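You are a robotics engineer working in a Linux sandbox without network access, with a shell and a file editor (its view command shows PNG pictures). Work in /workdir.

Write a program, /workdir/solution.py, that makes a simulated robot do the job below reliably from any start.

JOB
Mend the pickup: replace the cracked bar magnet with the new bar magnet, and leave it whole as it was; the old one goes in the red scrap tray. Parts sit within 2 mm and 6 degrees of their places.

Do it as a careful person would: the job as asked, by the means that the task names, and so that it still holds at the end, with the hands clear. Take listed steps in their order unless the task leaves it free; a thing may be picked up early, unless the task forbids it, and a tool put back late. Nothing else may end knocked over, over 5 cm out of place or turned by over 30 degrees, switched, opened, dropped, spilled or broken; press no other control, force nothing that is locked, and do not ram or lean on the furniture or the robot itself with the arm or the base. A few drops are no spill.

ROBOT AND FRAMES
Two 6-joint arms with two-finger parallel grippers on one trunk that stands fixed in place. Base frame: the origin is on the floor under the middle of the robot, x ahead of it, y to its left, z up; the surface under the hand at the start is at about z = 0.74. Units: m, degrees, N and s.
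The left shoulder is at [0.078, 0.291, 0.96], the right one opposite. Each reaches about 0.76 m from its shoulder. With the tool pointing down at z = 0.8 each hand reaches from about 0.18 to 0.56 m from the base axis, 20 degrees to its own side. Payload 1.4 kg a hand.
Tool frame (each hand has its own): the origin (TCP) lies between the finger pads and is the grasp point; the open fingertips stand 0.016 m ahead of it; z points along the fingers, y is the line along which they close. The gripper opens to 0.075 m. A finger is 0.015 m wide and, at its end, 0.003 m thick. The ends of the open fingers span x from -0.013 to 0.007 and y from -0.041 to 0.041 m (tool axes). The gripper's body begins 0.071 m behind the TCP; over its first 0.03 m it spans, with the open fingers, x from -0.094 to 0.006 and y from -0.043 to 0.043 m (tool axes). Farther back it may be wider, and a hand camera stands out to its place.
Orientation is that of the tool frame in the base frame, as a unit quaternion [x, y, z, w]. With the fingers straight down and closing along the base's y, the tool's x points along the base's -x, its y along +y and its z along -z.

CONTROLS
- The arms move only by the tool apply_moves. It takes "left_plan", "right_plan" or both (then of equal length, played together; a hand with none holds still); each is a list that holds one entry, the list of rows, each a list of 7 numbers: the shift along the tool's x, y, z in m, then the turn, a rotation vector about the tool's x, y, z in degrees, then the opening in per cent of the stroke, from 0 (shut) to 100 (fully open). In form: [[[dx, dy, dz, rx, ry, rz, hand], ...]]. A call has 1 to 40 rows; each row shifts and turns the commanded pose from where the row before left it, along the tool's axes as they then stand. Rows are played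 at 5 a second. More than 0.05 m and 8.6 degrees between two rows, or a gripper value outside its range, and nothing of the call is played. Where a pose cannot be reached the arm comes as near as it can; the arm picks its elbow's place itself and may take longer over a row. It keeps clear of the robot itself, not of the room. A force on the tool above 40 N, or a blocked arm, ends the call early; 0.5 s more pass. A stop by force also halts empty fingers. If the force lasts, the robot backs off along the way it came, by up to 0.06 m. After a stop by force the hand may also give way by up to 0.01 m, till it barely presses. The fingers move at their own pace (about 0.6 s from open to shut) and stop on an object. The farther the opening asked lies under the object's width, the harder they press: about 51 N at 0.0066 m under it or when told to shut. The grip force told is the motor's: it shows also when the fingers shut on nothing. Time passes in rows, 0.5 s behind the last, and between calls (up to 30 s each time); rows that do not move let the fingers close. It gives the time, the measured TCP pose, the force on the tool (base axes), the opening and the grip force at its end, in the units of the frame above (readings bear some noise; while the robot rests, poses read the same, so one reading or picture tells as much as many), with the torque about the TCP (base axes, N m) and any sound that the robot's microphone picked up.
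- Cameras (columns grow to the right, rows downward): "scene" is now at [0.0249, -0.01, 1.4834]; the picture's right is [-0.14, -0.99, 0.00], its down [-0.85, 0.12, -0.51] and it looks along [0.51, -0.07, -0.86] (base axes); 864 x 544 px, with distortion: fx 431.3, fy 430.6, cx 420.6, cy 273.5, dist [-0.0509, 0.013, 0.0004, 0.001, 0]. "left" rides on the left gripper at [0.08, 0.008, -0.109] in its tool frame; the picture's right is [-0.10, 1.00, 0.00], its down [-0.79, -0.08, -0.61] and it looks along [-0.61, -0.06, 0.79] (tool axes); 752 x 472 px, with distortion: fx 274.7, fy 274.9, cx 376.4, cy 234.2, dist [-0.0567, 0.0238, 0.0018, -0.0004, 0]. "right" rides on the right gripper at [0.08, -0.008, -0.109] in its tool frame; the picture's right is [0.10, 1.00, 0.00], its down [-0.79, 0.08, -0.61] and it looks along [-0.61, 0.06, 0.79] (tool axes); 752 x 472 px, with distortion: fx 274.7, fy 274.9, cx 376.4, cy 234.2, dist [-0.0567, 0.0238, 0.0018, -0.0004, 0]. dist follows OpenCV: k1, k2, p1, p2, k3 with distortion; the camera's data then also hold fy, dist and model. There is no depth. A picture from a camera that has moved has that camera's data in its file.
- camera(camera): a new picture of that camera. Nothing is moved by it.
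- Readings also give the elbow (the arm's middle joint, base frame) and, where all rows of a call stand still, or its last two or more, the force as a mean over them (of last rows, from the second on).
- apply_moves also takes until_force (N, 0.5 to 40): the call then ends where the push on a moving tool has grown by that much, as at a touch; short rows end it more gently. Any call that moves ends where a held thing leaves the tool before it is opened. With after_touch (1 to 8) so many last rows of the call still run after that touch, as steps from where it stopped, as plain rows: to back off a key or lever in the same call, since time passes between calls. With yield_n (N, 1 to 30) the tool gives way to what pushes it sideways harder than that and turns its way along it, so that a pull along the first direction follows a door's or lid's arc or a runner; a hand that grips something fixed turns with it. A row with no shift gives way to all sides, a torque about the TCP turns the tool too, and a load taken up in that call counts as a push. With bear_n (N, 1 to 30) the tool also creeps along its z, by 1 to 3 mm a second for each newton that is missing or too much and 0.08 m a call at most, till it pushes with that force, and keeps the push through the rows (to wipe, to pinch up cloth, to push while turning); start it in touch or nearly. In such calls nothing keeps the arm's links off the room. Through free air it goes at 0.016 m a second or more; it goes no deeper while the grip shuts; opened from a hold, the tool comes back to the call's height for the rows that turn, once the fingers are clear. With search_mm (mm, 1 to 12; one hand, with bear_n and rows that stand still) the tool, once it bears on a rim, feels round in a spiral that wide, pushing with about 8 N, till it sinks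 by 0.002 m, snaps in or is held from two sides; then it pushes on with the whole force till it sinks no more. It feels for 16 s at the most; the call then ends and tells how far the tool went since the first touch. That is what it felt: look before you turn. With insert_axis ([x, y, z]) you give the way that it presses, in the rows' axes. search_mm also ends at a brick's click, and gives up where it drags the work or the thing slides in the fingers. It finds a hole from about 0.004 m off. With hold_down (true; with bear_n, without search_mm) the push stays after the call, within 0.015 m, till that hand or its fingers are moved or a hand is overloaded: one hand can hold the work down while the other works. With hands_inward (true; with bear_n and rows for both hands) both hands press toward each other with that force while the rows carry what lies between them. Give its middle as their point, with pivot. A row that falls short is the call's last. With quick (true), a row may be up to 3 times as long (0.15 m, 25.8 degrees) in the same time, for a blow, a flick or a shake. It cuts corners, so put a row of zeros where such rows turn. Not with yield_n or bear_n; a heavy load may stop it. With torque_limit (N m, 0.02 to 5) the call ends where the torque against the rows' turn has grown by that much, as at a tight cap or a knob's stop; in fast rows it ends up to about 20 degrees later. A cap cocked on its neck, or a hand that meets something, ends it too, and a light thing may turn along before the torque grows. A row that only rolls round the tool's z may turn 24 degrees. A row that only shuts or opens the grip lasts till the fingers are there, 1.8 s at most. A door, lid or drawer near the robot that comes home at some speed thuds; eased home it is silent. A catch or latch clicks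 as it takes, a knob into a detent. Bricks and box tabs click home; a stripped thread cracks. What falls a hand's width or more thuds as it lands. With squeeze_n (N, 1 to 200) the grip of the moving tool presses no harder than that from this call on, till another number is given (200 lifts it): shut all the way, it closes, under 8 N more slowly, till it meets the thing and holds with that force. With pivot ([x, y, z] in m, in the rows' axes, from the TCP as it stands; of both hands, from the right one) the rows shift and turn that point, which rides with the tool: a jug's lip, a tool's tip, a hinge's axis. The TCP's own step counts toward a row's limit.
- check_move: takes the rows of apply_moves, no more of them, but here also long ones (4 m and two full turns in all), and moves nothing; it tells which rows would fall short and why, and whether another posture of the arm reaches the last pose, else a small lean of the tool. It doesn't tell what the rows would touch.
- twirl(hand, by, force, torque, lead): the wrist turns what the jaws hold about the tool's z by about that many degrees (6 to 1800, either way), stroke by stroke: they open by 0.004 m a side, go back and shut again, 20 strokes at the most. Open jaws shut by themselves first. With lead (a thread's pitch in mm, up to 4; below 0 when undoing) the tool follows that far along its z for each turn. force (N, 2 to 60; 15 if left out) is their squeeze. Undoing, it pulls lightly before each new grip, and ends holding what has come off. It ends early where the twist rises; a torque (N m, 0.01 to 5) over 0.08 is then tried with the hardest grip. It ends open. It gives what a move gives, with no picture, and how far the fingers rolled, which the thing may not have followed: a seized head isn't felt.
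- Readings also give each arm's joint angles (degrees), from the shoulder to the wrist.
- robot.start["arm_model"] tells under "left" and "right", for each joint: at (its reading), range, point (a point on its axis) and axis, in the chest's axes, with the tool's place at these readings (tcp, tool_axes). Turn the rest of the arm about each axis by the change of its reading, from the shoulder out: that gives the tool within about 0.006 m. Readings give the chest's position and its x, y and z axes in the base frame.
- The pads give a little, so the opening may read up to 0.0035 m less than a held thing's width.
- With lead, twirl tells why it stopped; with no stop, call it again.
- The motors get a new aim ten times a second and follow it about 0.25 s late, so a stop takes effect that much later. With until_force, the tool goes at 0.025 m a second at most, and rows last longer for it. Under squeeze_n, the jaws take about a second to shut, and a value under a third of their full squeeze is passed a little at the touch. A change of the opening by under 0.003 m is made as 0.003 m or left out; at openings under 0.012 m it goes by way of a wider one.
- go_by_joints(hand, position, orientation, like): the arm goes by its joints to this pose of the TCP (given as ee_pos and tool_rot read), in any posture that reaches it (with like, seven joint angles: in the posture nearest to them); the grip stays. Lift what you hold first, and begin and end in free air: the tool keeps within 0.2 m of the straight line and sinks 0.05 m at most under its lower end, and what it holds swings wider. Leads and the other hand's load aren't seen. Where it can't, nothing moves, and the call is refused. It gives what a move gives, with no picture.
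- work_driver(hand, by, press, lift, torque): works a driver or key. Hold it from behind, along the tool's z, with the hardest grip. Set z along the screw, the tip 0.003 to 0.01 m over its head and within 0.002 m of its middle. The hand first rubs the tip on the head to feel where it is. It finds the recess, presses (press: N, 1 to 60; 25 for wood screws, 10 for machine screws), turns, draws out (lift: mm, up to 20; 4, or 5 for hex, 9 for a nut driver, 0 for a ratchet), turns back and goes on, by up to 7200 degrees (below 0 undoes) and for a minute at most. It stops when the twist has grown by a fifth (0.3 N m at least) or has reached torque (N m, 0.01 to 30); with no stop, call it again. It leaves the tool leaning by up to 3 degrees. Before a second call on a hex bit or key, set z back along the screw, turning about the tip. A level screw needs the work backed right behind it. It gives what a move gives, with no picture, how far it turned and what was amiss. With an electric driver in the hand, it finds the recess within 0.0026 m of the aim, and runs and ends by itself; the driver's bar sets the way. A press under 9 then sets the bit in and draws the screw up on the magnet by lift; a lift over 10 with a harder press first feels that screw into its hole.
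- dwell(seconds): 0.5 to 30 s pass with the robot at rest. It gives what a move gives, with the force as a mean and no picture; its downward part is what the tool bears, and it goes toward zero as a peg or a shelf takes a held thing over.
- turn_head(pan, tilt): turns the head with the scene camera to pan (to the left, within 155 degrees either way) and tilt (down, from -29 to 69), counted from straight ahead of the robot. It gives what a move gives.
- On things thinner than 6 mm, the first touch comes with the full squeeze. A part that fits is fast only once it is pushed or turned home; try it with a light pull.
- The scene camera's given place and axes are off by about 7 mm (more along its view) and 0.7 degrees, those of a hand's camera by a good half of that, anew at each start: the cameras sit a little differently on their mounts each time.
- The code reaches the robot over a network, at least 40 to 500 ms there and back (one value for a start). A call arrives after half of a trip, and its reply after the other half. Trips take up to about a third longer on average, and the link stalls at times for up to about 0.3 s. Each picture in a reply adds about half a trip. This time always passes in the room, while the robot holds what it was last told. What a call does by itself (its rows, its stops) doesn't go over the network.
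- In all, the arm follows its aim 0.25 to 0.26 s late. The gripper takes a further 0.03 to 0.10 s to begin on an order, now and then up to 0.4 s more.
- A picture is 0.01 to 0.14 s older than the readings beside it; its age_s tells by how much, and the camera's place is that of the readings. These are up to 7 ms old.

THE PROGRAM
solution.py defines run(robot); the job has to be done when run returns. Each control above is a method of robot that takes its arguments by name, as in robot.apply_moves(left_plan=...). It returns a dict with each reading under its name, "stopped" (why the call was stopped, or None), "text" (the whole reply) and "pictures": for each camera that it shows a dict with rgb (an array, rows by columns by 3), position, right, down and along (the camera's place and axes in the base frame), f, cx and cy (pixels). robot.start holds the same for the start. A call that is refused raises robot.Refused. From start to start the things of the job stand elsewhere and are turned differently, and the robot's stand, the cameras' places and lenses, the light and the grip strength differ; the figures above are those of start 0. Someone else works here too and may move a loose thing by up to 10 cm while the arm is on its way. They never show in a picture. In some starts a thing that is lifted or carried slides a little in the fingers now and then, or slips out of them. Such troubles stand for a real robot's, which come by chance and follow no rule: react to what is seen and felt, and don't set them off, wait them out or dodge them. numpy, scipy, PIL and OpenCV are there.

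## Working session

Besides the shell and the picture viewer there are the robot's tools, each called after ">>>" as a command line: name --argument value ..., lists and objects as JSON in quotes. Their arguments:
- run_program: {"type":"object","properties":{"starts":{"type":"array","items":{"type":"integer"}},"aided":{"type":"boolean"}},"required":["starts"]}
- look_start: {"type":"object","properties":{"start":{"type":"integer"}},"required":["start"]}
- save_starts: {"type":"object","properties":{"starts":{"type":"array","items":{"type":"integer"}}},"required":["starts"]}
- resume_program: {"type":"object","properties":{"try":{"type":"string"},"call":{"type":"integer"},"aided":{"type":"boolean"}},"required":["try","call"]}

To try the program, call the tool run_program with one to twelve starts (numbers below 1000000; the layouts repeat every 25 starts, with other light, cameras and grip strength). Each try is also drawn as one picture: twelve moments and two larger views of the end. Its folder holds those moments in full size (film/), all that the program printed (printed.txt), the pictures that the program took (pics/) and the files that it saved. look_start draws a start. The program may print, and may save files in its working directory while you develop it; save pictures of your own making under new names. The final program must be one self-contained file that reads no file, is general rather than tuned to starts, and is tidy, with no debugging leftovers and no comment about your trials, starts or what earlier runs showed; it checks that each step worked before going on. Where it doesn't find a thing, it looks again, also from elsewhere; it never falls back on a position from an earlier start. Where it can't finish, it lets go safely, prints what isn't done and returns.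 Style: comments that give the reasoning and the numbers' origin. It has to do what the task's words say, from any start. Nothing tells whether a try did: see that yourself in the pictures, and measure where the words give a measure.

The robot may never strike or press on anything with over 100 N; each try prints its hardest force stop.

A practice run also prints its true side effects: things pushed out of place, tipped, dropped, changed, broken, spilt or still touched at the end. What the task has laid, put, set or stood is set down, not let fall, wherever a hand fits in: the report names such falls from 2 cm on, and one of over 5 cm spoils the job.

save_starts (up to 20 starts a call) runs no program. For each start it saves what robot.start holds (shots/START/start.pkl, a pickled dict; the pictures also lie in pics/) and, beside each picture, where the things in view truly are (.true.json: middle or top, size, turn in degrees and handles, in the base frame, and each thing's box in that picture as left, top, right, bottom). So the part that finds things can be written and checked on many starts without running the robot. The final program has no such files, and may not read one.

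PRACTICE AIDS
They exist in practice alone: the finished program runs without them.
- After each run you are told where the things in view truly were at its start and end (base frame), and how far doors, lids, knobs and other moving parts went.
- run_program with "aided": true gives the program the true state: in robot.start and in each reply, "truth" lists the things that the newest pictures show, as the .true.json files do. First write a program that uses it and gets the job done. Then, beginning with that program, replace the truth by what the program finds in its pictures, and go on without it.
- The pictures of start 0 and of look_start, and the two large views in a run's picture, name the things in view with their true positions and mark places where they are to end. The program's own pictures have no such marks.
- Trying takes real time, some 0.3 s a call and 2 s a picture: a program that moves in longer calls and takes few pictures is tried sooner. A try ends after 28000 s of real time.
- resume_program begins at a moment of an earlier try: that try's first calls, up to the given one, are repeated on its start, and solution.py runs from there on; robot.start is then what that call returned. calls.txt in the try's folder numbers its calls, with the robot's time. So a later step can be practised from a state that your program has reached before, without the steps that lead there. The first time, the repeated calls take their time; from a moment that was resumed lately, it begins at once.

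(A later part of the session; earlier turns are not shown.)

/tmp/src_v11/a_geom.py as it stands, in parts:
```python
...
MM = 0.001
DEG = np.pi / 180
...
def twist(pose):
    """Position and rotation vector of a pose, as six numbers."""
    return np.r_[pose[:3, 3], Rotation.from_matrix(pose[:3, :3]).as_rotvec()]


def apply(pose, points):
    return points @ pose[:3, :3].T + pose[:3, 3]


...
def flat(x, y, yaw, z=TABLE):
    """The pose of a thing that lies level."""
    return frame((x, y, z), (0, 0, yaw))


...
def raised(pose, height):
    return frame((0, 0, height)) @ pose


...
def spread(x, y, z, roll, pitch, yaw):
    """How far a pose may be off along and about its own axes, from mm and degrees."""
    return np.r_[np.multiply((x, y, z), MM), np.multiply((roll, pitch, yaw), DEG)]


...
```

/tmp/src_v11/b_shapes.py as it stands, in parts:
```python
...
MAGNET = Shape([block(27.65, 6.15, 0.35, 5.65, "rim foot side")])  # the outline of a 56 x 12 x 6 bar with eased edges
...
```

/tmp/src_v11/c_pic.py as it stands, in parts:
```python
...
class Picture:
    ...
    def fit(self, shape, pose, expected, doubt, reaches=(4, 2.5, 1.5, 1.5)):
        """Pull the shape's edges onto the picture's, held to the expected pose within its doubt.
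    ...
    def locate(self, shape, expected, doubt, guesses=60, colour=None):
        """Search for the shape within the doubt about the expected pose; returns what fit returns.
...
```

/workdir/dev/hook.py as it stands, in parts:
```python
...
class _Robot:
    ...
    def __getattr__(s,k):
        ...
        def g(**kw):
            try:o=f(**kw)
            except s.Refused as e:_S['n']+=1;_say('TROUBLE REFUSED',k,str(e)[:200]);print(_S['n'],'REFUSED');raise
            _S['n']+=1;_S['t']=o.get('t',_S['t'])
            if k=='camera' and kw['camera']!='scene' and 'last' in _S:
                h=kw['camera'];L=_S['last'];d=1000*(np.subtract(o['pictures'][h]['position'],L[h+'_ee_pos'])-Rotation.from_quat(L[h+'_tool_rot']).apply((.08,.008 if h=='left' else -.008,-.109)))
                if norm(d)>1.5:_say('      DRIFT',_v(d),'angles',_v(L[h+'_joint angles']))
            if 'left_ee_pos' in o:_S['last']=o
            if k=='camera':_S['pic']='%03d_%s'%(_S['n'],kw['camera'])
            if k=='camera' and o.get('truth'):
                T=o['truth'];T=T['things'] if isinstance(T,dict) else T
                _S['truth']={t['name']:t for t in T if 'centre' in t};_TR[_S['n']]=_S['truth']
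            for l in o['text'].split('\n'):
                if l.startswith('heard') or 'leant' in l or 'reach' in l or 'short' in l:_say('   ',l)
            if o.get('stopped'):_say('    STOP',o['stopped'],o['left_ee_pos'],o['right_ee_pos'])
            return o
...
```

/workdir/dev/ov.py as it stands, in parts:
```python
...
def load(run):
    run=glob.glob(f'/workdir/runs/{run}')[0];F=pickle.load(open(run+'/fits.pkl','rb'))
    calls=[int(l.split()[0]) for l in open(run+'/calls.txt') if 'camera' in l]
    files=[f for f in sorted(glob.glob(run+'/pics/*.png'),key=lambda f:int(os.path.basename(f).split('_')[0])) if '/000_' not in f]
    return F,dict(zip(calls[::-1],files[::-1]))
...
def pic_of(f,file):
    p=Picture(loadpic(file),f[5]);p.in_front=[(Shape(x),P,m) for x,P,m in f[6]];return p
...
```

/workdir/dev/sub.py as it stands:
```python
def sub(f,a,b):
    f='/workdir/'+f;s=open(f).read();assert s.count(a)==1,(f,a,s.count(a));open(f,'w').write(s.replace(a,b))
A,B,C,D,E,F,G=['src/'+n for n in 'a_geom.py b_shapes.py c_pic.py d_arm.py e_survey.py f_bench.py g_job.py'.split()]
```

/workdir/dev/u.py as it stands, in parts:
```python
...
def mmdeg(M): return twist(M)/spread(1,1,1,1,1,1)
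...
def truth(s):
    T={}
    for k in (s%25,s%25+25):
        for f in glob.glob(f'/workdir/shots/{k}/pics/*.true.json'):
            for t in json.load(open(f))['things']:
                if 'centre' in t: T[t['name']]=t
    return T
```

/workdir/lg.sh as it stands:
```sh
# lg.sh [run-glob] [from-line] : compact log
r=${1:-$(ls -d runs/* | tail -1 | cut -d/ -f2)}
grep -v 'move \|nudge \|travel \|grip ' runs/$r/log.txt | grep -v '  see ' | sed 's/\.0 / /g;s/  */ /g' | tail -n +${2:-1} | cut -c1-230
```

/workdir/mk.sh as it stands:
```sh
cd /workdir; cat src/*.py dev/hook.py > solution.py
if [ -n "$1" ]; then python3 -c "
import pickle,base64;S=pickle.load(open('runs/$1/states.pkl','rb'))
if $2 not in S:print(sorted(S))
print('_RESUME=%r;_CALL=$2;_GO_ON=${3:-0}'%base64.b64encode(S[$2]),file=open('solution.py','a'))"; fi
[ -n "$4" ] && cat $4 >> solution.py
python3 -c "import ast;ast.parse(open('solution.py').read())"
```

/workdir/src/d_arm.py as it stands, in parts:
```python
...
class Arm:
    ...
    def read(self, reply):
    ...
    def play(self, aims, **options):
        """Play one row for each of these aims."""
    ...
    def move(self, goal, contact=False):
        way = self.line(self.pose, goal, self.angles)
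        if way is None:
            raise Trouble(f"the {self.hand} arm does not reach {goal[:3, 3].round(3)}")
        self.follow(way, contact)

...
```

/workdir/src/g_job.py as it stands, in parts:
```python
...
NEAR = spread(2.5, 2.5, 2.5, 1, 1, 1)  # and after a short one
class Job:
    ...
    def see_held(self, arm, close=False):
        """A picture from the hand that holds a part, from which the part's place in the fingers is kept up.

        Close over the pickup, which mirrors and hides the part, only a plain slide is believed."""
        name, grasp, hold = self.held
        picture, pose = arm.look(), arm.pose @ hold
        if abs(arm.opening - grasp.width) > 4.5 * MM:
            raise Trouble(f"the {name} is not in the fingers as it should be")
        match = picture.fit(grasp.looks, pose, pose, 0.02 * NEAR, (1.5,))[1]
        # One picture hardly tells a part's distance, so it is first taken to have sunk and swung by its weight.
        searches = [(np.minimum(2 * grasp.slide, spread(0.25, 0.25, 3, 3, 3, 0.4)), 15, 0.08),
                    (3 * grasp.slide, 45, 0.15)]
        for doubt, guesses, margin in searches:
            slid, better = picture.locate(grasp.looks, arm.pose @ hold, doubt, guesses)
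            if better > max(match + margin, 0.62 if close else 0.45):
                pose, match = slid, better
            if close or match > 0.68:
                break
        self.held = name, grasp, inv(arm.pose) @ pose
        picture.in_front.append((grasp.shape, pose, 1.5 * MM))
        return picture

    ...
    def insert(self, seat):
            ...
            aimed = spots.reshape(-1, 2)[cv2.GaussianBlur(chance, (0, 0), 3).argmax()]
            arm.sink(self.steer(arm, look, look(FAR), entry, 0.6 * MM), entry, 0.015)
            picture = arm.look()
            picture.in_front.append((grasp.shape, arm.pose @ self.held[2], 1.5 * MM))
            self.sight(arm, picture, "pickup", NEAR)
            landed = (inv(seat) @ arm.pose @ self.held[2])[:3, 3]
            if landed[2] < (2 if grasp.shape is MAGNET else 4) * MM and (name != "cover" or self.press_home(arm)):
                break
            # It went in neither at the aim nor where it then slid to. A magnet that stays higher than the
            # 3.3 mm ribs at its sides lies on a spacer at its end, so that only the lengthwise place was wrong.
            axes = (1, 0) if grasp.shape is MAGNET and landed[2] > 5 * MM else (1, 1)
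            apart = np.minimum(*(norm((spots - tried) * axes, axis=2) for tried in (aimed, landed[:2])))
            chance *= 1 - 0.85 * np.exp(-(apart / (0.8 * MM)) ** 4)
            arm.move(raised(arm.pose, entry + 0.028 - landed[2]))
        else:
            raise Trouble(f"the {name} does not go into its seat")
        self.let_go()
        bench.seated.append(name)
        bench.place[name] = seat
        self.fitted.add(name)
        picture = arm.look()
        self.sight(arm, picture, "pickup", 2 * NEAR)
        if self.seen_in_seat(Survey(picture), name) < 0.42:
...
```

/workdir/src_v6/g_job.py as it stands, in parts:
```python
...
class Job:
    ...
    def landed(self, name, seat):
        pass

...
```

```bash
cd /workdir; cat > dev/i4.py <<'E'
exec(open('/workdir/dev/ov.py').read().split("if __name__")[0])
run=sys.argv[1];F,files=load(run);TR=pickle.load(open(f'/workdir/runs/{run}/truth.pkl','rb'));pk=flat(*eval(sys.argv[2]),-90*DEG)
for c in sorted(TR):
    fs=[f for f in F if f[0] and int(f[0].split('_')[0])==c and f[1].startswith('P')]
    if not fs or len(fs[-1][6])<2:continue
    f=fs[-1];M=inv(f[3])@f[6][-1][1];t=TR[c].get('new bar magnet')
    if not t:continue
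    est=apply(M,np.array([0,0,.003]));tr=apply(inv(pk),np.array(t['centre']))
    hold=inv(f[6][0][1])@f[6][-1][1]
    print(c,'m%.2f'%f[4],'est',(1000*est).round(1),'err',(1000*(est-tr)).round(1),'pitch %.1f true %.0f'%(twist(M)[4]/DEG,t['tilt']),'hold',mmdeg(hold)[:3])
E
python3 dev/i4.py 063_start146 .545,.08; python3 dev/ov.py 063_start146 4 1.7 154:270,90,480,300 162:270,90,480,300 167:270,90,480,300 169:270,90,480,300 171:270,90,480,300 173:270,90,480,300 197:270,90,480,300 208:270,90,480,300
```

```text
154 m0.75 est [ -0.60   0.60  73.70] err [ -2.60  -0.40   0.70] pitch -0.2 true 0 hold [  4.20   0.16  16.67]
156 m0.74 est [  3.90   7.30  60.50] err [ -2.10   0.30   0.50] pitch -0.3 true 1 hold [  4.20   0.16  16.67]
158 m0.73 est [  4.50   9.50  56.80] err [ -2.50   0.50   0.80] pitch -0.3 true 1 hold [  4.19   0.17  16.68]
160 m0.70 est [  3.40   7.20  52.80] err [ -2.60   0.20   0.80] pitch -0.1 true 1 hold [  4.19   0.17  16.68]
162 m0.63 est [  0.10   1.00  40.80] err [ -2.90  -0.00   0.80] pitch 0.4 true 0 hold [  4.19   0.17  16.68]
165 m0.67 est [ -0.30   0.90  38.00] err [ -3.30  -0.10   1.00] pitch -0.1 true 5 hold [  4.19   0.17  16.68]
167 m0.74 est [  0.60   1.80  65.80] err [ -2.40  -0.20   0.80] pitch -4.9 true 5 hold [  3.88   0.19  16.21]
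169 m0.72 est [  3.60  12.40  64.60] err [ -2.40   0.40   1.60] pitch -0.7 true 2 hold [  3.88   0.19  16.21]
171 m0.70 est [  4.30   7.10  54.60] err [ -2.70   0.10   1.60] pitch -0.2 true 1 hold [  3.88   0.19  16.21]
173 m0.69 est [  4.00   5.20  47.90] err [ -2.00   0.20   0.90] pitch -1.8 true 2 hold [  3.82   0.22  16.11]
175 m0.69 est [  3.80   5.20  46.90] err [ -2.20   0.20   0.90] pitch -3.8 true 4 hold [  3.73   0.23  15.95]
177 m0.68 est [  3.70   5.30  45.90] err [ -2.30   0.30   0.90] pitch -5.9 true 6 hold [  3.63   0.25  15.74]
179 m0.67 est [  3.50   5.10  45.50] err [ -2.50   0.10   1.50] pitch -6.7 true 7 hold [  3.57   0.27  15.63]
181 m0.65 est [  3.30   5.00  44.40] err [ -2.70   0.00   1.40] pitch -9.1 true 9 hold [  3.44   0.29  15.35]
183 m0.66 est [  2.80   2.90  43.50] err [ -3.20  -0.10   1.50] pitch -10.9 true 11 hold [  3.50   0.28  15.54]
185 m0.69 est [  1.60  -1.30  41.80] err [ -3.40   0.70   1.80] pitch -10.2 true 10 hold [  3.50   0.28  15.54]
187 m0.66 est [  1.50  -0.40  39.90] err [ -3.50   0.60   2.90] pitch -7.6 true 10 hold [  3.15   0.34  14.47]
189 m0.68 est [  4.60   2.30  44.80] err [ -3.40   0.30   1.80] pitch -9.1 true 10 hold [  3.37   0.32  15.19]
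192 m0.68 est [  4.90   2.20  41.40] err [ -3.10   0.20   1.40] pitch -9.7 true 16 hold [  3.37   0.32  15.19]
194 m0.74 est [  7.50   1.50  63.00] err [ -2.50   0.50   0.00] pitch -10.8 true 16 hold [  3.78   0.28  16.60]
197 m0.76 est [  5.60   9.30  66.90] err [ -3.40   0.30   1.90] pitch -6.5 true 7 hold [  3.17   0.30  14.57]
200 m0.73 est [  4.10   7.20  56.40] err [ -2.90   0.20   2.40] pitch -6.0 true 7 hold [  3.17   0.30  14.57]
202 m0.71 est [  2.80   5.80  48.50] err [ -3.20  -0.20   2.50] pitch -5.7 true 7 hold [  3.17   0.30  14.57]
204 m0.72 est [ -0.10   2.40  40.50] err [ -3.10   0.40   1.50] pitch -6.6 true 6 hold [  3.32   0.26  15.27]
206 m0.73 est [  2.40   7.20  55.20] err [ -2.60   0.20   2.20] pitch -5.7 true 7 hold [  3.15   0.28  14.62]
208 m0.73 est [  2.30   3.50  45.90] err [ -2.70   0.50   1.90] pitch -5.2 true 6 hold [  3.15   0.28  14.62]
211 m0.72 est [  0.10   0.20  38.00] err [ -2.90   0.20   2.00] pitch -4.9 true 7 hold [  3.15   0.28  14.62]
213 m0.75 est [  1.10   2.10  67.50] err [ -2.90   0.10   2.50] pitch -6.5 true 8 hold [  3.08   0.33  14.49]
216 m0.76 est [  5.60   7.00  58.10] err [ -2.40   0.00   2.10] pitch -1.7 true 3 hold [  3.08   0.33  14.49]
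219 m0.76 est [  4.30   4.20  47.80] err [ -2.70   0.20   2.80] pitch -3.4 true 5 hold [  3.01   0.29  14.19]
222 m0.76 est [  4.90   6.00  47.20] err [ -3.10   0.00   2.20] pitch -4.9 true 7 hold [  2.98   0.31  14.13]
225 m0.76 est [  4.30   4.10  47.20] err [ -2.70   0.10   2.20] pitch -4.7 true 6 hold [  2.98   0.31  14.13]
228 m0.77 est [  4.40   4.20  46.50] err [ -2.60   0.20   2.50] pitch -4.5 true 8 hold [  2.98   0.31  14.13]
```

View /workdir/pics/m1.png

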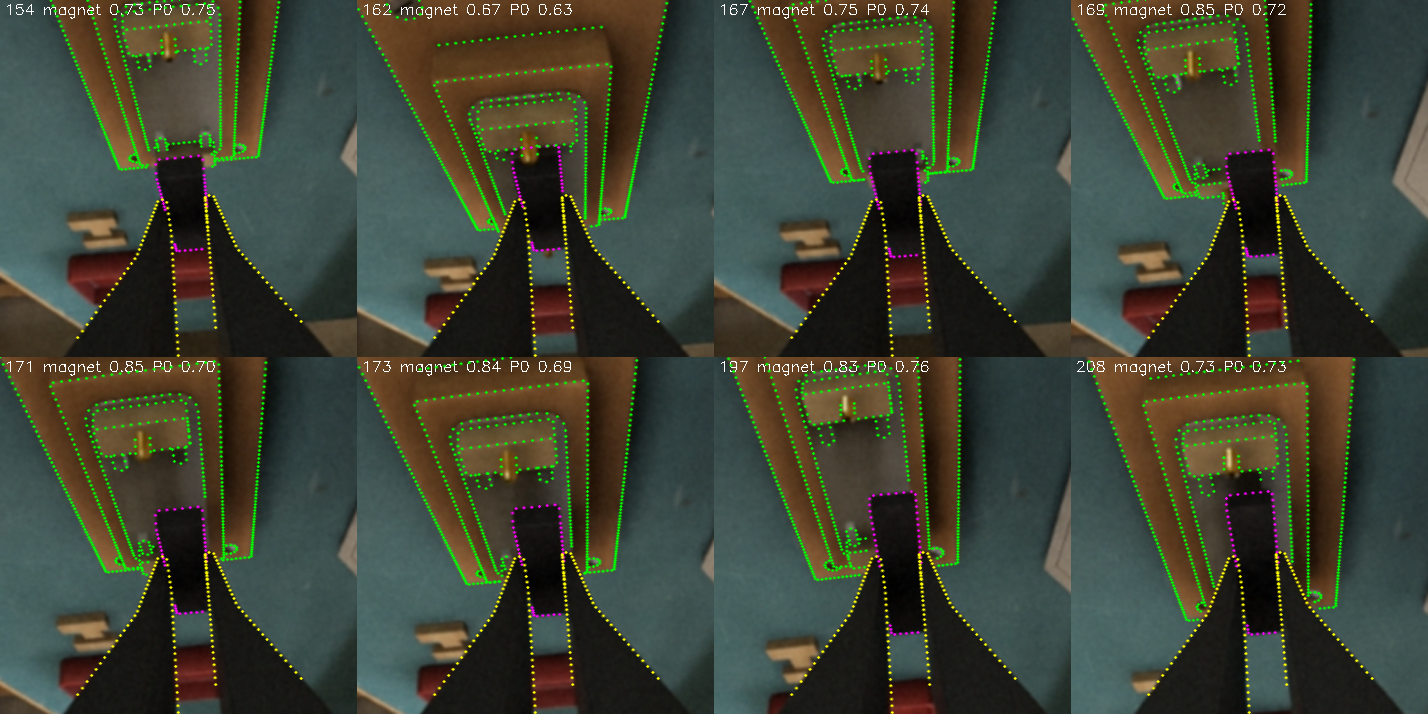

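```bash
cd /workdir; cat > dev/i5.py <<'E'
# for each insertion: slides seen since the pick, and the first landing (with truth where aided)
import glob,re,sys,numpy as np
for f in sorted(sum((glob.glob(f'/workdir/runs/{r}_*/log.txt') for r in sys.argv[2:]),[])):
    name=None
    for l in open(f,errors='ignore'):
        w=l.split()
        if 'PICK' in l:name=w[3];lean=w[w.index('lean')+1];S=np.zeros(6);n=0;first=True;L=[]
        elif 'SLID' in l and name and first:S+=np.array(w[3:9],float);n+=1
        elif 'LANDED' in l and name==sys.argv[1]:
            L.append(w[3:6])
            if first:
                first=False
                if np.abs(S[:3]).max()>.6 or float(w[5])>2.5:print(f[14:-8],w[0],'lean',lean,'n',n,'slid',S[[0,2,4]].round(1),'landed',' '.join(w[3:6]),' '.join(w[9:]))
E
python3 dev/i5.py new 04? 05? 061
```

```text
043_start4 154 lean 10 n 1 slid [-1.4  0.   2.7] landed 0.8 1.6 6.1 TRUE 546.0 177.0 z 38.0 yaw 90.0 tilt 4.0
049_start50 158 lean 10 n 1 slid [ 0.  -1.4  1.3] landed -0.0 0.1 -0.5 TRUE 495.0 80.0 z 33.0 yaw 90.0 tilt 0.0
049_start54 162 lean 10 n 1 slid [ 0.   0.9 -1.7] landed -0.3 0.4 0.2 TRUE 546.0 180.0 z 33.0 yaw 90.0 tilt 1.0
050_start62 165 lean 30 n 2 slid [-2.4 -0.1  4.2] landed -0.0 -0.4 0.0 TRUE 495.0 129.0 z 33.0 yaw 90.0 tilt 1.0
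050_start64 160 lean 10 n 1 slid [ 0.  -2.1  1.2] landed 0.2 -0.1 -0.2 TRUE 545.0 229.0 z 33.0 yaw -90.0 tilt 0.0
050_start66 156 lean 10 n 1 slid [ 0.  -2.1  0.7] landed 0.0 0.3 -0.2 TRUE 495.0 180.0 z 33.0 yaw -90.0 tilt 0.0
051_start24 289 lean 10 n 1 slid [ 0.  -1.3  1. ] landed 0.6 -0.3 -0.2 TRUE 435.0 123.0 z 33.0 yaw -45.0 tilt 0.0
052_start8 203 lean 10 n 3 slid [2.1 3.4 3.5] landed -1.9 -1.5 7.5 TRUE 496.0 76.0 z 38.0 yaw -90.0 tilt 4.0
052_start8 367 lean 10 n 1 slid [-2.2  2.6  1.4] landed 1.3 1.6 6.8 TRUE 496.0 77.0 z 38.0 yaw 89.0 tilt 4.0
052_start9 176 lean 10 n 1 slid [ 0.  -0.9 -2. ] landed -0.4 0.6 -0.8 TRUE 495.0 130.0 z 33.0 yaw -90.0 tilt 0.0
054_start104 166 lean 10 n 2 slid [ 0.  -1.2  1.9] landed -0.5 0.0 0.6 
056_start113 151 lean 10 n 1 slid [ 0.   1.3 -2.7] landed -0.4 -0.5 1.2 
056_start120 282 lean 25 n 0 slid [0. 0. 0.] landed 1.6 3.4 5.2 
057_start129 167 lean 10 n 1 slid [ 0.  -1.7  1.2] landed 0.2 0.5 -0.6 
057_start133 144 lean 15 n 0 slid [0. 0. 0.] landed -0.2 1.7 2.8 
059_start4 157 lean 10 n 1 slid [ 0.  -2.   0.3] landed -0.2 -0.6 -0.0 TRUE 544.0 180.0 z 33.0 yaw 90.0 tilt 0.0
061_start138 175 lean 10 n 1 slid [ 0.   1.3 -2.6] landed -0.5 0.6 1.1 
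061_start145 128 lean 10 n 1 slid [-1.8  2.1  1.6] landed 1.2 1.8 6.0 
061_start146 173 lean 30 n 1 slid [0.  1.2 2. ] landed 0.5 1.1 5.3 
```

```bash
cd /workdir; python3 - <<'E'
exec(open('dev/sub.py').read())
sub(G,'''            # It went in neither at the aim nor where it then slid to. A magnet that stays higher than the
            # 3.3 mm ribs at its sides lies on a spacer at its end, so that only the lengthwise place was wrong.
            axes = (1, 0) if grasp.shape is MAGNET and landed[2] > 5 * MM else (1, 1)
            apart = np.minimum(*(norm((spots - tried) * axes, axis=2) for tried in (aimed, landed[:2])))
            chance *= 1 - 0.85 * np.exp(-(apart / (0.8 * MM)) ** 4)
            arm.move(raised(arm.pose, entry + 0.028 - landed[2]))
''','''            hold = self.held[2]
            arm.move(raised(arm.pose, entry + 0.028 - landed[2]))
            self.see_held(arm)
            # It fits neither at the aim nor where it then slid to; the seats have 0.8 mm of play.
            apart, certainty = np.minimum(*(norm(spots - tried, axis=2) for tried in (aimed, landed[:2]))), 0.85
            swivel = twist(inv(hold) @ self.held[2])[4]
            if grasp.shape is MAGNET and abs(swivel) > 1.5 * DEG:  # the end that has risen lay on a spacer
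                apart, certainty = np.maximum(0, (spots[..., 0] - aimed[0]) * np.sign(swivel)), 0.97
            chance *= 1 - certainty * np.exp(-(apart / (0.8 * MM)) ** 4)
''')
sub(G,'''            slid, better = picture.locate(grasp.looks, arm.pose @ hold, doubt, guesses)
''','''            slid, better = picture.locate(grasp.looks, arm.pose @ hold, doubt, guesses)
            if (slid - arm.pose @ hold)[2, 3] > 0.5 * MM:  # nothing slides upward, so it has slid lengthwise
                slid, better = picture.locate(grasp.looks, arm.pose @ hold, grasp.slide * (3, 3, 0.1, 3, 3, 3), guesses)
''')
E
cat > dev/i6.py <<'E'
# re-run see_held on logged pictures: i6.py run:call ...
exec(open('/workdir/dev/ov.py').read().split("if __name__")[0])
for a in sys.argv[1:]:
    r,c=a.split(':');c=int(c);F,files=load(r)
    cs=[int(l.split()[0]) for l in open(f'/workdir/runs/{r}/log.txt',errors='ignore') if 'SLID' in l and c-45<int(l.split()[0])<c]
    for k in cs[:1]:
        f=[f for f in F if f[0] and int(f[0].split('_')[0])==k and f[1]=='magnet'][0];p=pic_of(f,files[k]);E=f[2]
        sl=spread(1.5,.25,1.5,.4,1.5,.4);print(a,k,'still %.2f'%p.fit(MAGNET,E,E,.02*NEAR,(1.5,))[1])
        for n,d,g in('sunk',np.minimum(2*sl,spread(.25,.25,3,3,3,.4)),15),('long',sl*(3,3,.1,3,3,3),15),('free',3*sl,45):
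            M,m=p.locate(MAGNET,E,d,g);print('    ',n,'%.2f'%m,mmdeg(inv(E)@M))
E
python3 dev/i6.py 061_start145:128 061_start146:173 061_start138:175 056_start113:151 050_start62:165 050_start64:160 049_start54:162 052_start8:367 043_start4:154
```

```text
061_start145:128 114 still 0.63
     sunk 0.67 [ -0.05  -0.07   0.05   0.06   0.12  -0.11]
     long 0.75 [ -0.05  -0.30   0.02  -0.04   0.15  -0.72]
     free 0.89 [ -1.83  -0.10   2.06   0.02   1.60  -0.69]
061_start146:173 151 still 0.49
     sunk 0.73 [  0.02   0.06   1.24  -0.03   1.98  -0.01]
     long 0.75 [  2.27  -0.08   0.02  -0.11   1.48   0.02]
     free 0.79 [  0.56   0.05   0.97  -0.03   1.89   0.01]
061_start138:175 151 still 0.72
     sunk 0.89 [ -0.01   0.18   1.33  -0.00  -2.58   0.09]
     long 0.86 [  1.21   0.16   0.02   0.33  -3.66   0.36]
     free 0.93 [ -0.71   0.33   2.10   0.06  -2.12   0.29]
056_start113:151 139 still 0.66
     sunk 0.83 [  0.01   0.11   1.33  -0.03  -2.75  -0.14]
     long 0.85 [  1.21  -0.07   0.00   0.09  -3.79  -0.10]
     free 0.87 [ -0.56   0.25   2.01   0.11  -2.36  -0.30]
050_start62:165 150 still 0.63
     sunk 0.73 [ -0.02  -0.11   1.44   0.15   3.17   0.13]
     long 0.80 [ -2.74  -0.05   0.01  -0.08   4.11   0.53]
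     free 0.80 [ -0.76  -0.21   1.09   0.08   3.52   0.49]
050_start64:160 150 still 0.43
     sunk 0.74 [ -0.04   0.00  -2.05   0.08   1.19   0.04]
     long 0.79 [ -1.97   0.30  -0.00  -0.02   2.44   0.00]
     free 0.78 [ -1.51   0.22  -0.52   0.03   2.15   0.01]
049_start54:162 148 still 0.70
     sunk 0.78 [ -0.00   0.09   0.93  -0.07  -1.75   0.17]
     long 0.78 [  0.93   0.00   0.01   0.03  -2.48   0.51]
     free 0.82 [ -0.65   0.29   1.64  -0.03  -1.48   0.39]
052_start8:367 343 still 0.74
     sunk 0.77 [ -0.04   0.04   0.17   0.15  -0.26   0.03]
     long 0.77 [  0.08   0.06   0.01   0.38  -0.35   0.10]
     free 0.91 [ -2.17   0.28   2.59   0.24   1.36   0.09]
043_start4:154 111 still 0.85
     sunk 0.93 [ -0.02   0.07   0.19  -0.15   0.14   0.10]
     long 0.95 [ -0.43   0.02  -0.01  -0.22   0.22   0.17]
     free 0.95 [ -0.82  -0.02  -0.22  -0.16   0.33   0.15]
```

```bash
cd /workdir; sh mk.sh 061_start146 151 0
```

```text
(no output)
```

>>> resume_program --try "runs/061_start146" --call 151 --aided true

```text
start 146: the program ran to its end; ended at 341 s after 33 calls; force stops 0; side effects: none; picture: runs/064_start146/film.png
truly, at the start (base frame, m): new bar magnet middle [0.467, 0.058, 0.743], turned -72.0 degrees; wound bobbin middle [0.545, 0.08, 0.782], turned -90.0 degrees; pickup cover middle [0.545, 0.08, 0.779], turned -90.0 degrees; red scrap tray top [0.498, -0.187, 0.744], turned 0.0 degrees; magnet rest middle [0.475, -0.09, 0.744], turned -90.0 degrees; red scrap tray middle [0.498, -0.187, 0.752], turned 0.0 degrees; pickup leaflet middle [0.728, 0.193, 0.873], turned -91.0 degrees
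truly, at the end (base frame, m): new bar magnet middle [0.546, 0.081, 0.773], turned -90.0 degrees; wound bobbin middle [0.539, 0.244, 0.746], turned -90.0 degrees; pickup cover middle [0.459, 0.223, 0.751], turned -90.0 degrees; cracked bar magnet middle [0.497, -0.187, 0.747], turned 90.0 degrees; red scrap tray top [0.498, -0.187, 0.744], turned 0.0 degrees; pickup leaflet middle [0.728, 0.193, 0.873], turned -91.0 degrees; magnet rest middle [0.475, -0.09, 0.744], turned -90.0 degrees; red scrap tray middle [0.498, -0.187, 0.752], turned 0.0 degrees
```

```bash
cd /workdir; sh lg.sh 064_start146 | grep -v DRIFT | cut -c1-200; sh mk.sh 061_start145 114 0
```

```text
151 0 INSERT
162 313 steer -0.3 0.2 h25 y-0.2 | -0.2 -0.8 h16 y-0.2 | -0.6 0.4 h6 y-0.1 | -0.4 -0.1 h6 y-0.1 m0.67 tilt 0.1 0.5 elbow 54
165 317 LANDED 1 2.5 6.1 0.7 -0.8 0.2 TRUE 547 76 z 38 yaw -90 tilt 4.0
167 320 SLID 2.3 0 0 0.2 -5.3 0.2 0.88 TRUE 547 76 z 59 yaw -90 tilt 4.0
170 323 SLID -0 -0.1 -0.8 0.2 1.6 0 0.86 TRUE 556 75 z 66 yaw -90 tilt 2.0
176 329 steer -0.8 -0.8 h29 y0.1 | -1 -0.8 h16 y-0.1 | 0.2 -0.1 h15 y0 | 0.4 -0.3 h2 y-0 m0.67 tilt 1.5 -0.2 elbow 52
180 335 LANDED -1.1 0.6 -0 0.3 1.4 0 TRUE 546 81 z 33 yaw -90 tilt 0.0
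184 341 in seat new magnet 0.75
184 341 END cpu 3
```

>>> resume_program --try "runs/061_start145" --call 114 --aided true

```text
start 145: the program ran to its end; ended at 317 s after 40 calls; force stops 0; side effects: none; picture: runs/065_start145/film.png
truly, at the start (base frame, m): new bar magnet middle [0.377, 0.033, 0.743], turned 156.0 degrees; wound bobbin middle [0.495, 0.08, 0.782], turned -90.0 degrees; pickup cover middle [0.495, 0.08, 0.779], turned -90.0 degrees; red scrap tray top [0.505, -0.21, 0.744], turned -90.0 degrees; magnet rest middle [0.425, -0.09, 0.744], turned -90.0 degrees; red scrap tray middle [0.505, -0.21, 0.752], turned -90.0 degrees; pickup leaflet middle [0.651, 0.171, 0.873], turned -93.0 degrees
truly, at the end (base frame, m): new bar magnet middle [0.495, 0.081, 0.773], turned 90.0 degrees; wound bobbin middle [0.476, 0.231, 0.746], turned -91.0 degrees; pickup cover middle [0.403, 0.198, 0.751], turned -90.0 degrees; cracked bar magnet middle [0.505, -0.209, 0.747], turned 134.0 degrees; red scrap tray top [0.505, -0.21, 0.744], turned -90.0 degrees; pickup leaflet middle [0.651, 0.171, 0.873], turned -93.0 degrees; magnet rest middle [0.425, -0.09, 0.744], turned -90.0 degrees; red scrap tray middle [0.505, -0.21, 0.752], turned -90.0 degrees
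```

```bash
cd /workdir; sh lg.sh 065_start145 | grep -v DRIFT | cut -c1-200
```

```text
114 0 INSERT
135 288 steer -1.8 -0 h24 y-0.2 | -1.2 0.2 h20 y-0 | 0.9 0.4 h10 y0 | 1.1 0.5 h4 y0 | 1.1 0.3 h14 y0 | -1.7 0.1 h7 y0 | -1.7 -0 h7 y-0 | 1 -0.2 h6 y-0 | 0.4 -0.2 h4 y-0 m0.83 tilt 0.1 0.7 elbow 61
138 293 LANDED 1.1 1.7 6.7 0.2 -0.4 -0 TRUE 497 77 z 38 yaw 90 tilt 3.0
140 296 SLID -0 -0.1 0.3 0.1 -2.3 0.2 0.80 TRUE 498 76 z 64 yaw 90 tilt 3.0
147 305 steer -1.1 -0.2 h28 y-0.3 | -1.9 -0.8 h18 y-0.3 | -0.5 -0.1 h12 y0.2 m0.83 tilt -0.3 -0.5 elbow 59
150 310 LANDED -2.3 0.5 1.7 0.5 0 -0.1 TRUE 496 81 z 33 yaw 90 tilt 0.0
154 316 in seat new magnet 0.64
154 316 END cpu 3
```

```bash
cd /workdir; sed -i 's/if norm(d)>1.5:_say/if norm(d)>3.5:_say/' dev/hook.py; sh mk.sh
```

```text
(no output)
```

>>> run_program --starts '[148,149,150,151,152,153,154,171,172,173,197,196]'

```text
start 148: the program ran to its end; ended at 579 s after 337 calls; force stops 0; side effects: none; picture: runs/066_start148/film.png
truly, at the start (base frame, m): new bar magnet middle [0.511, -0.033, 0.743], turned 159.0 degrees; wound bobbin middle [0.545, 0.08, 0.782], turned -90.0 degrees; pickup cover middle [0.545, 0.08, 0.779], turned -90.0 degrees; red scrap tray top [0.48, -0.187, 0.744], turned 176.0 degrees; magnet rest middle [0.475, -0.09, 0.744], turned -90.0 degrees; red scrap tray middle [0.48, -0.187, 0.752], turned 176.0 degrees; pickup leaflet middle [0.709, 0.151, 0.873], turned -96.0 degrees
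truly, at the end (base frame, m): wound bobbin middle [0.546, 0.08, 0.782], turned -90.0 degrees; pickup cover middle [0.545, 0.08, 0.779], turned -90.0 degrees; cracked bar magnet middle [0.479, -0.189, 0.747], turned -4.0 degrees; red scrap tray top [0.48, -0.187, 0.744], turned 176.0 degrees; red scrap tray middle [0.48, -0.187, 0.752], turned 176.0 degrees; magnet rest middle [0.475, -0.09, 0.744], turned -90.0 degrees
256 the left hand does not settle  
Done: the new magnet is in the pickup, and the cracked one is in the scrap tray.

start 149: the program ran to its end; ended at 441 s after 249 calls; force stops 0; side effects: none; picture: runs/066_start149/film.png
truly, at the start (base frame, m): new bar magnet middle [0.381, 0.037, 0.743], turned -127.0 degrees; wound bobbin middle [0.435, 0.124, 0.782], turned -45.0 degrees; pickup cover middle [0.435, 0.124, 0.779], turned -45.0 degrees; red scrap tray top [0.647, -0.074, 0.744], turned -45.0 degrees; pickup leaflet middle [0.417, 0.378, 0.873], turned -43.0 degrees; magnet rest middle [0.506, -0.046, 0.744], turned -45.0 degrees; red scrap tray middle [0.647, -0.074, 0.752], turned -45.0 degrees
truly, at the end (base frame, m): wound bobbin middle [0.434, 0.124, 0.782], turned -45.0 degrees; pickup cover middle [0.435, 0.124, 0.779], turned -45.0 degrees; cracked bar magnet middle [0.654, -0.07, 0.747], turned -134.0 degrees; red scrap tray top [0.647, -0.074, 0.744], turned -45.0 degrees; pickup leaflet middle [0.417, 0.378, 0.873], turned -43.0 degrees
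Done: the new magnet is in the pickup, and the cracked one is in the scrap tray.

start 150: the program ran to its end; ended at 444 s after 222 calls; force stops 0; side effects: none; picture: runs/066_start150/film.png
truly, at the start (base frame, m): new bar magnet middle [0.382, 0.03, 0.743], turned 75.0 degrees; wound bobbin middle [0.495, 0.08, 0.782], turned -90.0 degrees; pickup cover middle [0.495, 0.08, 0.779], turned -90.0 degrees; red scrap tray top [0.505, -0.21, 0.744], turned -90.0 degrees; magnet rest middle [0.425, -0.09, 0.744], turned -90.0 degrees; red scrap tray middle [0.505, -0.21, 0.752], turned -90.0 degrees; pickup leaflet middle [0.678, 0.198, 0.873], turned -88.0 degrees
truly, at the end (base frame, m): wound bobbin middle [0.496, 0.08, 0.782], turned -90.0 degrees; pickup cover middle [0.495, 0.08, 0.779], turned -90.0 degrees; cracked bar magnet middle [0.506, -0.21, 0.747], turned -179.0 degrees; red scrap tray top [0.505, -0.21, 0.744], turned -90.0 degrees; red scrap tray middle [0.505, -0.21, 0.752], turned -90.0 degrees; magnet rest middle [0.425, -0.09, 0.744], turned -90.0 degrees
Done: the new magnet is in the pickup, and the cracked one is in the scrap tray.

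start 151: the program ran to its end; ended at 537 s after 265 calls; force stops 0; side effects: none; picture: runs/066_start151/film.png
truly, at the start (base frame, m): new bar magnet middle [0.523, 0.129, 0.743], turned 166.0 degrees; wound bobbin middle [0.545, 0.23, 0.782], turned -90.0 degrees; pickup cover middle [0.545, 0.23, 0.779], turned -90.0 degrees; red scrap tray top [0.555, -0.06, 0.744], turned -90.0 degrees; magnet rest middle [0.475, 0.06, 0.744], turned -90.0 degrees; red scrap tray middle [0.555, -0.06, 0.752], turned -90.0 degrees
truly, at the end (base frame, m): wound bobbin middle [0.544, 0.23, 0.782], turned -90.0 degrees; pickup cover middle [0.545, 0.23, 0.779], turned -90.0 degrees; cracked bar magnet middle [0.559, -0.058, 0.747], turned 0.0 degrees; red scrap tray top [0.555, -0.06, 0.744], turned -90.0 degrees
94 the cracked magnet has been mo  taken in another wa
102 the cracked magnet has been mo  taken in another wa
Done: the new magnet is in the pickup, and the cracked one is in the scrap tray.

start 152: the program ran to its end; ended at 494 s after 277 calls; force stops 0; side effects: none; picture: runs/066_start152/film.png
truly, at the start (base frame, m): new bar magnet middle [0.452, 0.205, 0.743], turned -75.0 degrees; wound bobbin middle [0.545, 0.13, 0.782], turned -90.0 degrees; pickup cover middle [0.545, 0.13, 0.779], turned -90.0 degrees; red scrap tray top [0.555, -0.16, 0.744], turned -90.0 degrees; magnet rest middle [0.475, -0.04, 0.744], turned -90.0 degrees; red scrap tray middle [0.555, -0.16, 0.752], turned -90.0 degrees; pickup leaflet middle [0.72, 0.269, 0.873], turned -83.0 degrees
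truly, at the end (base frame, m): wound bobbin middle [0.545, 0.13, 0.782], turned -90.0 degrees; pickup cover middle [0.545, 0.13, 0.779], turned -90.0 degrees; cracked bar magnet middle [0.558, -0.158, 0.747], turned 1.0 degrees; red scrap tray top [0.555, -0.16, 0.744], turned -90.0 degrees; red scrap tray middle [0.555, -0.16, 0.752], turned -90.0 degrees
Done: the new magnet is in the pickup, and the cracked one is in the scrap tray.

start 153: the program ran to its end; ended at 509 s after 244 calls; force stops 0; side effects: none; picture: runs/066_start153/film.png
truly, at the start (base frame, m): new bar magnet middle [0.404, 0.084, 0.743], turned 59.0 degrees; wound bobbin middle [0.545, 0.13, 0.782], turned -90.0 degrees; pickup cover middle [0.545, 0.13, 0.779], turned -90.0 degrees; red scrap tray top [0.555, -0.16, 0.744], turned -90.0 degrees; magnet rest middle [0.475, -0.04, 0.744], turned -90.0 degrees; red scrap tray middle [0.555, -0.16, 0.752], turned -90.0 degrees
truly, at the end (base frame, m): wound bobbin middle [0.546, 0.13, 0.782], turned -90.0 degrees; pickup cover middle [0.545, 0.13, 0.779], turned -90.0 degrees; cracked bar magnet middle [0.561, -0.156, 0.747], turned -179.0 degrees; red scrap tray top [0.555, -0.16, 0.744], turned -90.0 degrees
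Done: the new magnet is in the pickup, and the cracked one is in the scrap tray.

start 154: the program ran to its end; ended at 477 s after 266 calls; force stops 0; side effects: none; picture: runs/066_start154/film.png
truly, at the start (base frame, m): new bar magnet middle [0.449, 0.122, 0.743], turned 120.0 degrees; wound bobbin middle [0.545, 0.18, 0.782], turned -90.0 degrees; pickup cover middle [0.545, 0.18, 0.779], turned -90.0 degrees; red scrap tray top [0.555, -0.11, 0.744], turned -90.0 degrees; magnet rest middle [0.475, 0.01, 0.744], turned -90.0 degrees; red scrap tray middle [0.555, -0.11, 0.752], turned -90.0 degrees
truly, at the end (base frame, m): wound bobbin middle [0.545, 0.18, 0.782], turned -90.0 degrees; pickup cover middle [0.545, 0.18, 0.779], turned -90.0 degrees; cracked bar magnet middle [0.551, -0.107, 0.747], turned 0.0 degrees; red scrap tray top [0.555, -0.11, 0.744], turned -90.0 degrees
99 the cracked magnet has been mo  taken in another wa
Done: the new magnet is in the pickup, and the cracked one is in the scrap tray.

start 171: the program ran to its end; ended at 525 s after 263 calls; force stops 0; side effects: none; picture: runs/066_start171/film.png
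truly, at the start (base frame, m): new bar magnet middle [0.467, 0.058, 0.743], turned -72.0 degrees; pickup cover middle [0.545, 0.08, 0.779], turned -90.0 degrees; red scrap tray top [0.498, -0.187, 0.744], turned 0.0 degrees; magnet rest middle [0.475, -0.09, 0.744], turned -90.0 degrees; red scrap tray middle [0.498, -0.187, 0.752], turned 0.0 degrees
truly, at the end (base frame, m): wound bobbin middle [0.545, 0.08, 0.782], turned -91.0 degrees; pickup cover middle [0.545, 0.08, 0.779], turned -90.0 degrees; cracked bar magnet middle [0.503, -0.186, 0.747], turned 0.0 degrees; red scrap tray top [0.498, -0.187, 0.744], turned 0.0 degrees; red scrap tray middle [0.498, -0.187, 0.752], turned 0.0 degrees
Done: the new magnet is in the pickup, and the cracked one is in the scrap tray.

start 172: the program ran to its end; ended at 655 s after 293 calls; force stops 0; side effects: none; picture: runs/066_start172/film.png
truly, at the start (base frame, m): new bar magnet middle [0.555, -0.051, 0.743], turned -109.0 degrees; wound bobbin middle [0.545, 0.08, 0.782], turned -90.0 degrees; pickup cover middle [0.545, 0.08, 0.779], turned -90.0 degrees; red scrap tray top [0.486, -0.184, 0.744], turned -10.0 degrees; magnet rest middle [0.475, -0.09, 0.744], turned -90.0 degrees; red scrap tray middle [0.486, -0.184, 0.752], turned -10.0 degrees
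truly, at the end (base frame, m): wound bobbin middle [0.545, 0.081, 0.782], turned -90.0 degrees; pickup cover middle [0.545, 0.08, 0.779], turned -90.0 degrees; cracked bar magnet middle [0.488, -0.182, 0.747], turned -10.0 degrees; red scrap tray top [0.486, -0.184, 0.744], turned -10.0 degrees; red scrap tray middle [0.486, -0.184, 0.752], turned -10.0 degrees
Done: the new magnet is in the pickup, and the cracked one is in the scrap tray.

start 173: the program ran to its end; ended at 562 s after 292 calls; force stops 0; side effects: none; picture: runs/066_start173/film.png
truly, at the start (base frame, m): new bar magnet middle [0.511, -0.033, 0.743], turned 159.0 degrees; wound bobbin middle [0.545, 0.08, 0.782], turned -90.0 degrees; pickup cover middle [0.545, 0.08, 0.779], turned -90.0 degrees; red scrap tray top [0.48, -0.187, 0.744], turned 176.0 degrees; magnet rest middle [0.475, -0.09, 0.744], turned -90.0 degrees; red scrap tray middle [0.48, -0.187, 0.752], turned 176.0 degrees; pickup leaflet middle [0.709, 0.151, 0.873], turned -96.0 degrees
truly, at the end (base frame, m): wound bobbin middle [0.545, 0.08, 0.782], turned -91.0 degrees; pickup cover middle [0.545, 0.08, 0.779], turned -90.0 degrees; cracked bar magnet middle [0.477, -0.188, 0.747], turned 176.0 degrees; red scrap tray top [0.48, -0.187, 0.744], turned 176.0 degrees; red scrap tray middle [0.48, -0.187, 0.752], turned 176.0 degrees; magnet rest middle [0.475, -0.09, 0.744], turned -90.0 degrees
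29 the left hand does not see the 
Done: the new magnet is in the pickup, and the cracked one is in the scrap tray.

start 197: the program ran to its end; ended at 873 s after 445 calls; force stops 0; side effects: none; picture: runs/066_start197/film.png
truly, at the start (base frame, m): new bar magnet middle [0.555, -0.051, 0.743], turned -109.0 degrees; wound bobbin middle [0.545, 0.08, 0.782], turned -90.0 degrees; pickup cover middle [0.545, 0.08, 0.779], turned -90.0 degrees; red scrap tray top [0.486, -0.184, 0.744], turned -10.0 degrees; magnet rest middle [0.475, -0.09, 0.744], turned -90.0 degrees; red scrap tray middle [0.486, -0.184, 0.752], turned -10.0 degrees; pickup leaflet middle [0.698, 0.224, 0.873], turned -91.0 degrees
truly, at the end (base frame, m): wound bobbin middle [0.546, 0.08, 0.782], turned -90.0 degrees; pickup cover middle [0.545, 0.08, 0.779], turned -90.0 degrees; cracked bar magnet middle [0.484, -0.181, 0.747], turned -10.0 degrees; red scrap tray top [0.487, -0.181, 0.744], turned -10.0 degrees; red scrap tray middle [0.487, -0.181, 0.752], turned -10.0 degrees; magnet rest middle [0.475, -0.09, 0.744], turned -90.0 degrees
274 the left hand does not settle  
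334 the left hand does not see the 
Done: the new magnet is in the pickup, and the cracked one is in the scrap tray.

start 196: the program ran to its end; ended at 479 s after 248 calls; force stops 0; side effects: none; picture: runs/066_start196/film.png
truly, at the start (base frame, m): new bar magnet middle [0.467, 0.058, 0.743], turned -72.0 degrees; wound bobbin middle [0.545, 0.08, 0.782], turned -90.0 degrees; pickup cover middle [0.545, 0.08, 0.779], turned -90.0 degrees; red scrap tray top [0.498, -0.187, 0.744], turned 0.0 degrees; magnet rest middle [0.475, -0.09, 0.744], turned -90.0 degrees; red scrap tray middle [0.498, -0.187, 0.752], turned 0.0 degrees
truly, at the end (base frame, m): wound bobbin middle [0.545, 0.081, 0.782], turned -90.0 degrees; pickup cover middle [0.545, 0.08, 0.779], turned -90.0 degrees; cracked bar magnet middle [0.497, -0.185, 0.747], turned 90.0 degrees; red scrap tray top [0.498, -0.187, 0.744], turned 0.0 degrees; red scrap tray middle [0.498, -0.187, 0.752], turned 0.0 degrees; magnet rest middle [0.475, -0.09, 0.744], turned -90.0 degrees
Done: the new magnet is in the pickup, and the cracked one is in the scrap tray.
```

```bash
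cd /workdir && awk 'length>120' src/*.py | head; wc -l src/*.py; cat mk.sh; cat sm.sh; cat lg.sh; ls runs | tail -20
```

```text
  159 src/a_geom.py
   66 src/b_shapes.py
  174 src/c_pic.py
  249 src/d_arm.py
  138 src/e_survey.py
  243 src/f_bench.py
  579 src/g_job.py
 1608 total
cd /workdir; cat src/*.py dev/hook.py > solution.py
if [ -n "$1" ]; then python3 -c "
import pickle,base64;S=pickle.load(open('runs/$1/states.pkl','rb'))
if $2 not in S:print(sorted(S))
print('_RESUME=%r;_CALL=$2;_GO_ON=${3:-0}'%base64.b64encode(S[$2]),file=open('solution.py','a'))"; fi
[ -n "$4" ] && cat $4 >> solution.py
python3 -c "import ast;ast.parse(open('solution.py').read())"
# sm.sh run-number : one block per start
for d in $(ls -d runs/$1_* | sort -t t -k3 -n); do echo "== $d"; grep -a 'PICK\|LANDED\|heard\|TROUBLE\|Error' $d/log.txt | python3 -c "
import sys,re
o=''
for l in sys.stdin:
    w=l.split()
    if 'PICK' in l:o+=' |%s %s %s'%(w[0],w[3][:3],'r' if ' right ' in l else '')
    elif 'LANDED' in l:o+=' [%s,%s,%s]'%tuple(w[3:6])
    elif 'heard' in l:o+=' '+w[-1].upper()
    else:o+=' !'+w[0]
print(o)"; done
# lg.sh [run-glob] [from-line] : compact log
r=${1:-$(ls -d runs/* | tail -1 | cut -d/ -f2)}
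grep -v 'move \|nudge \|travel \|grip ' runs/$r/log.txt | grep -v '  see ' | sed 's/\.0 / /g;s/  */ /g' | tail -n +${2:-1} | cut -c1-230
061_start144
061_start145
061_start146
061_start147
062_start147
063_start146
064_start146
065_start145
066_start148
066_start149
066_start150
066_start151
066_start152
066_start153
066_start154
066_start171
066_start172
066_start173
066_start196
066_start197
```

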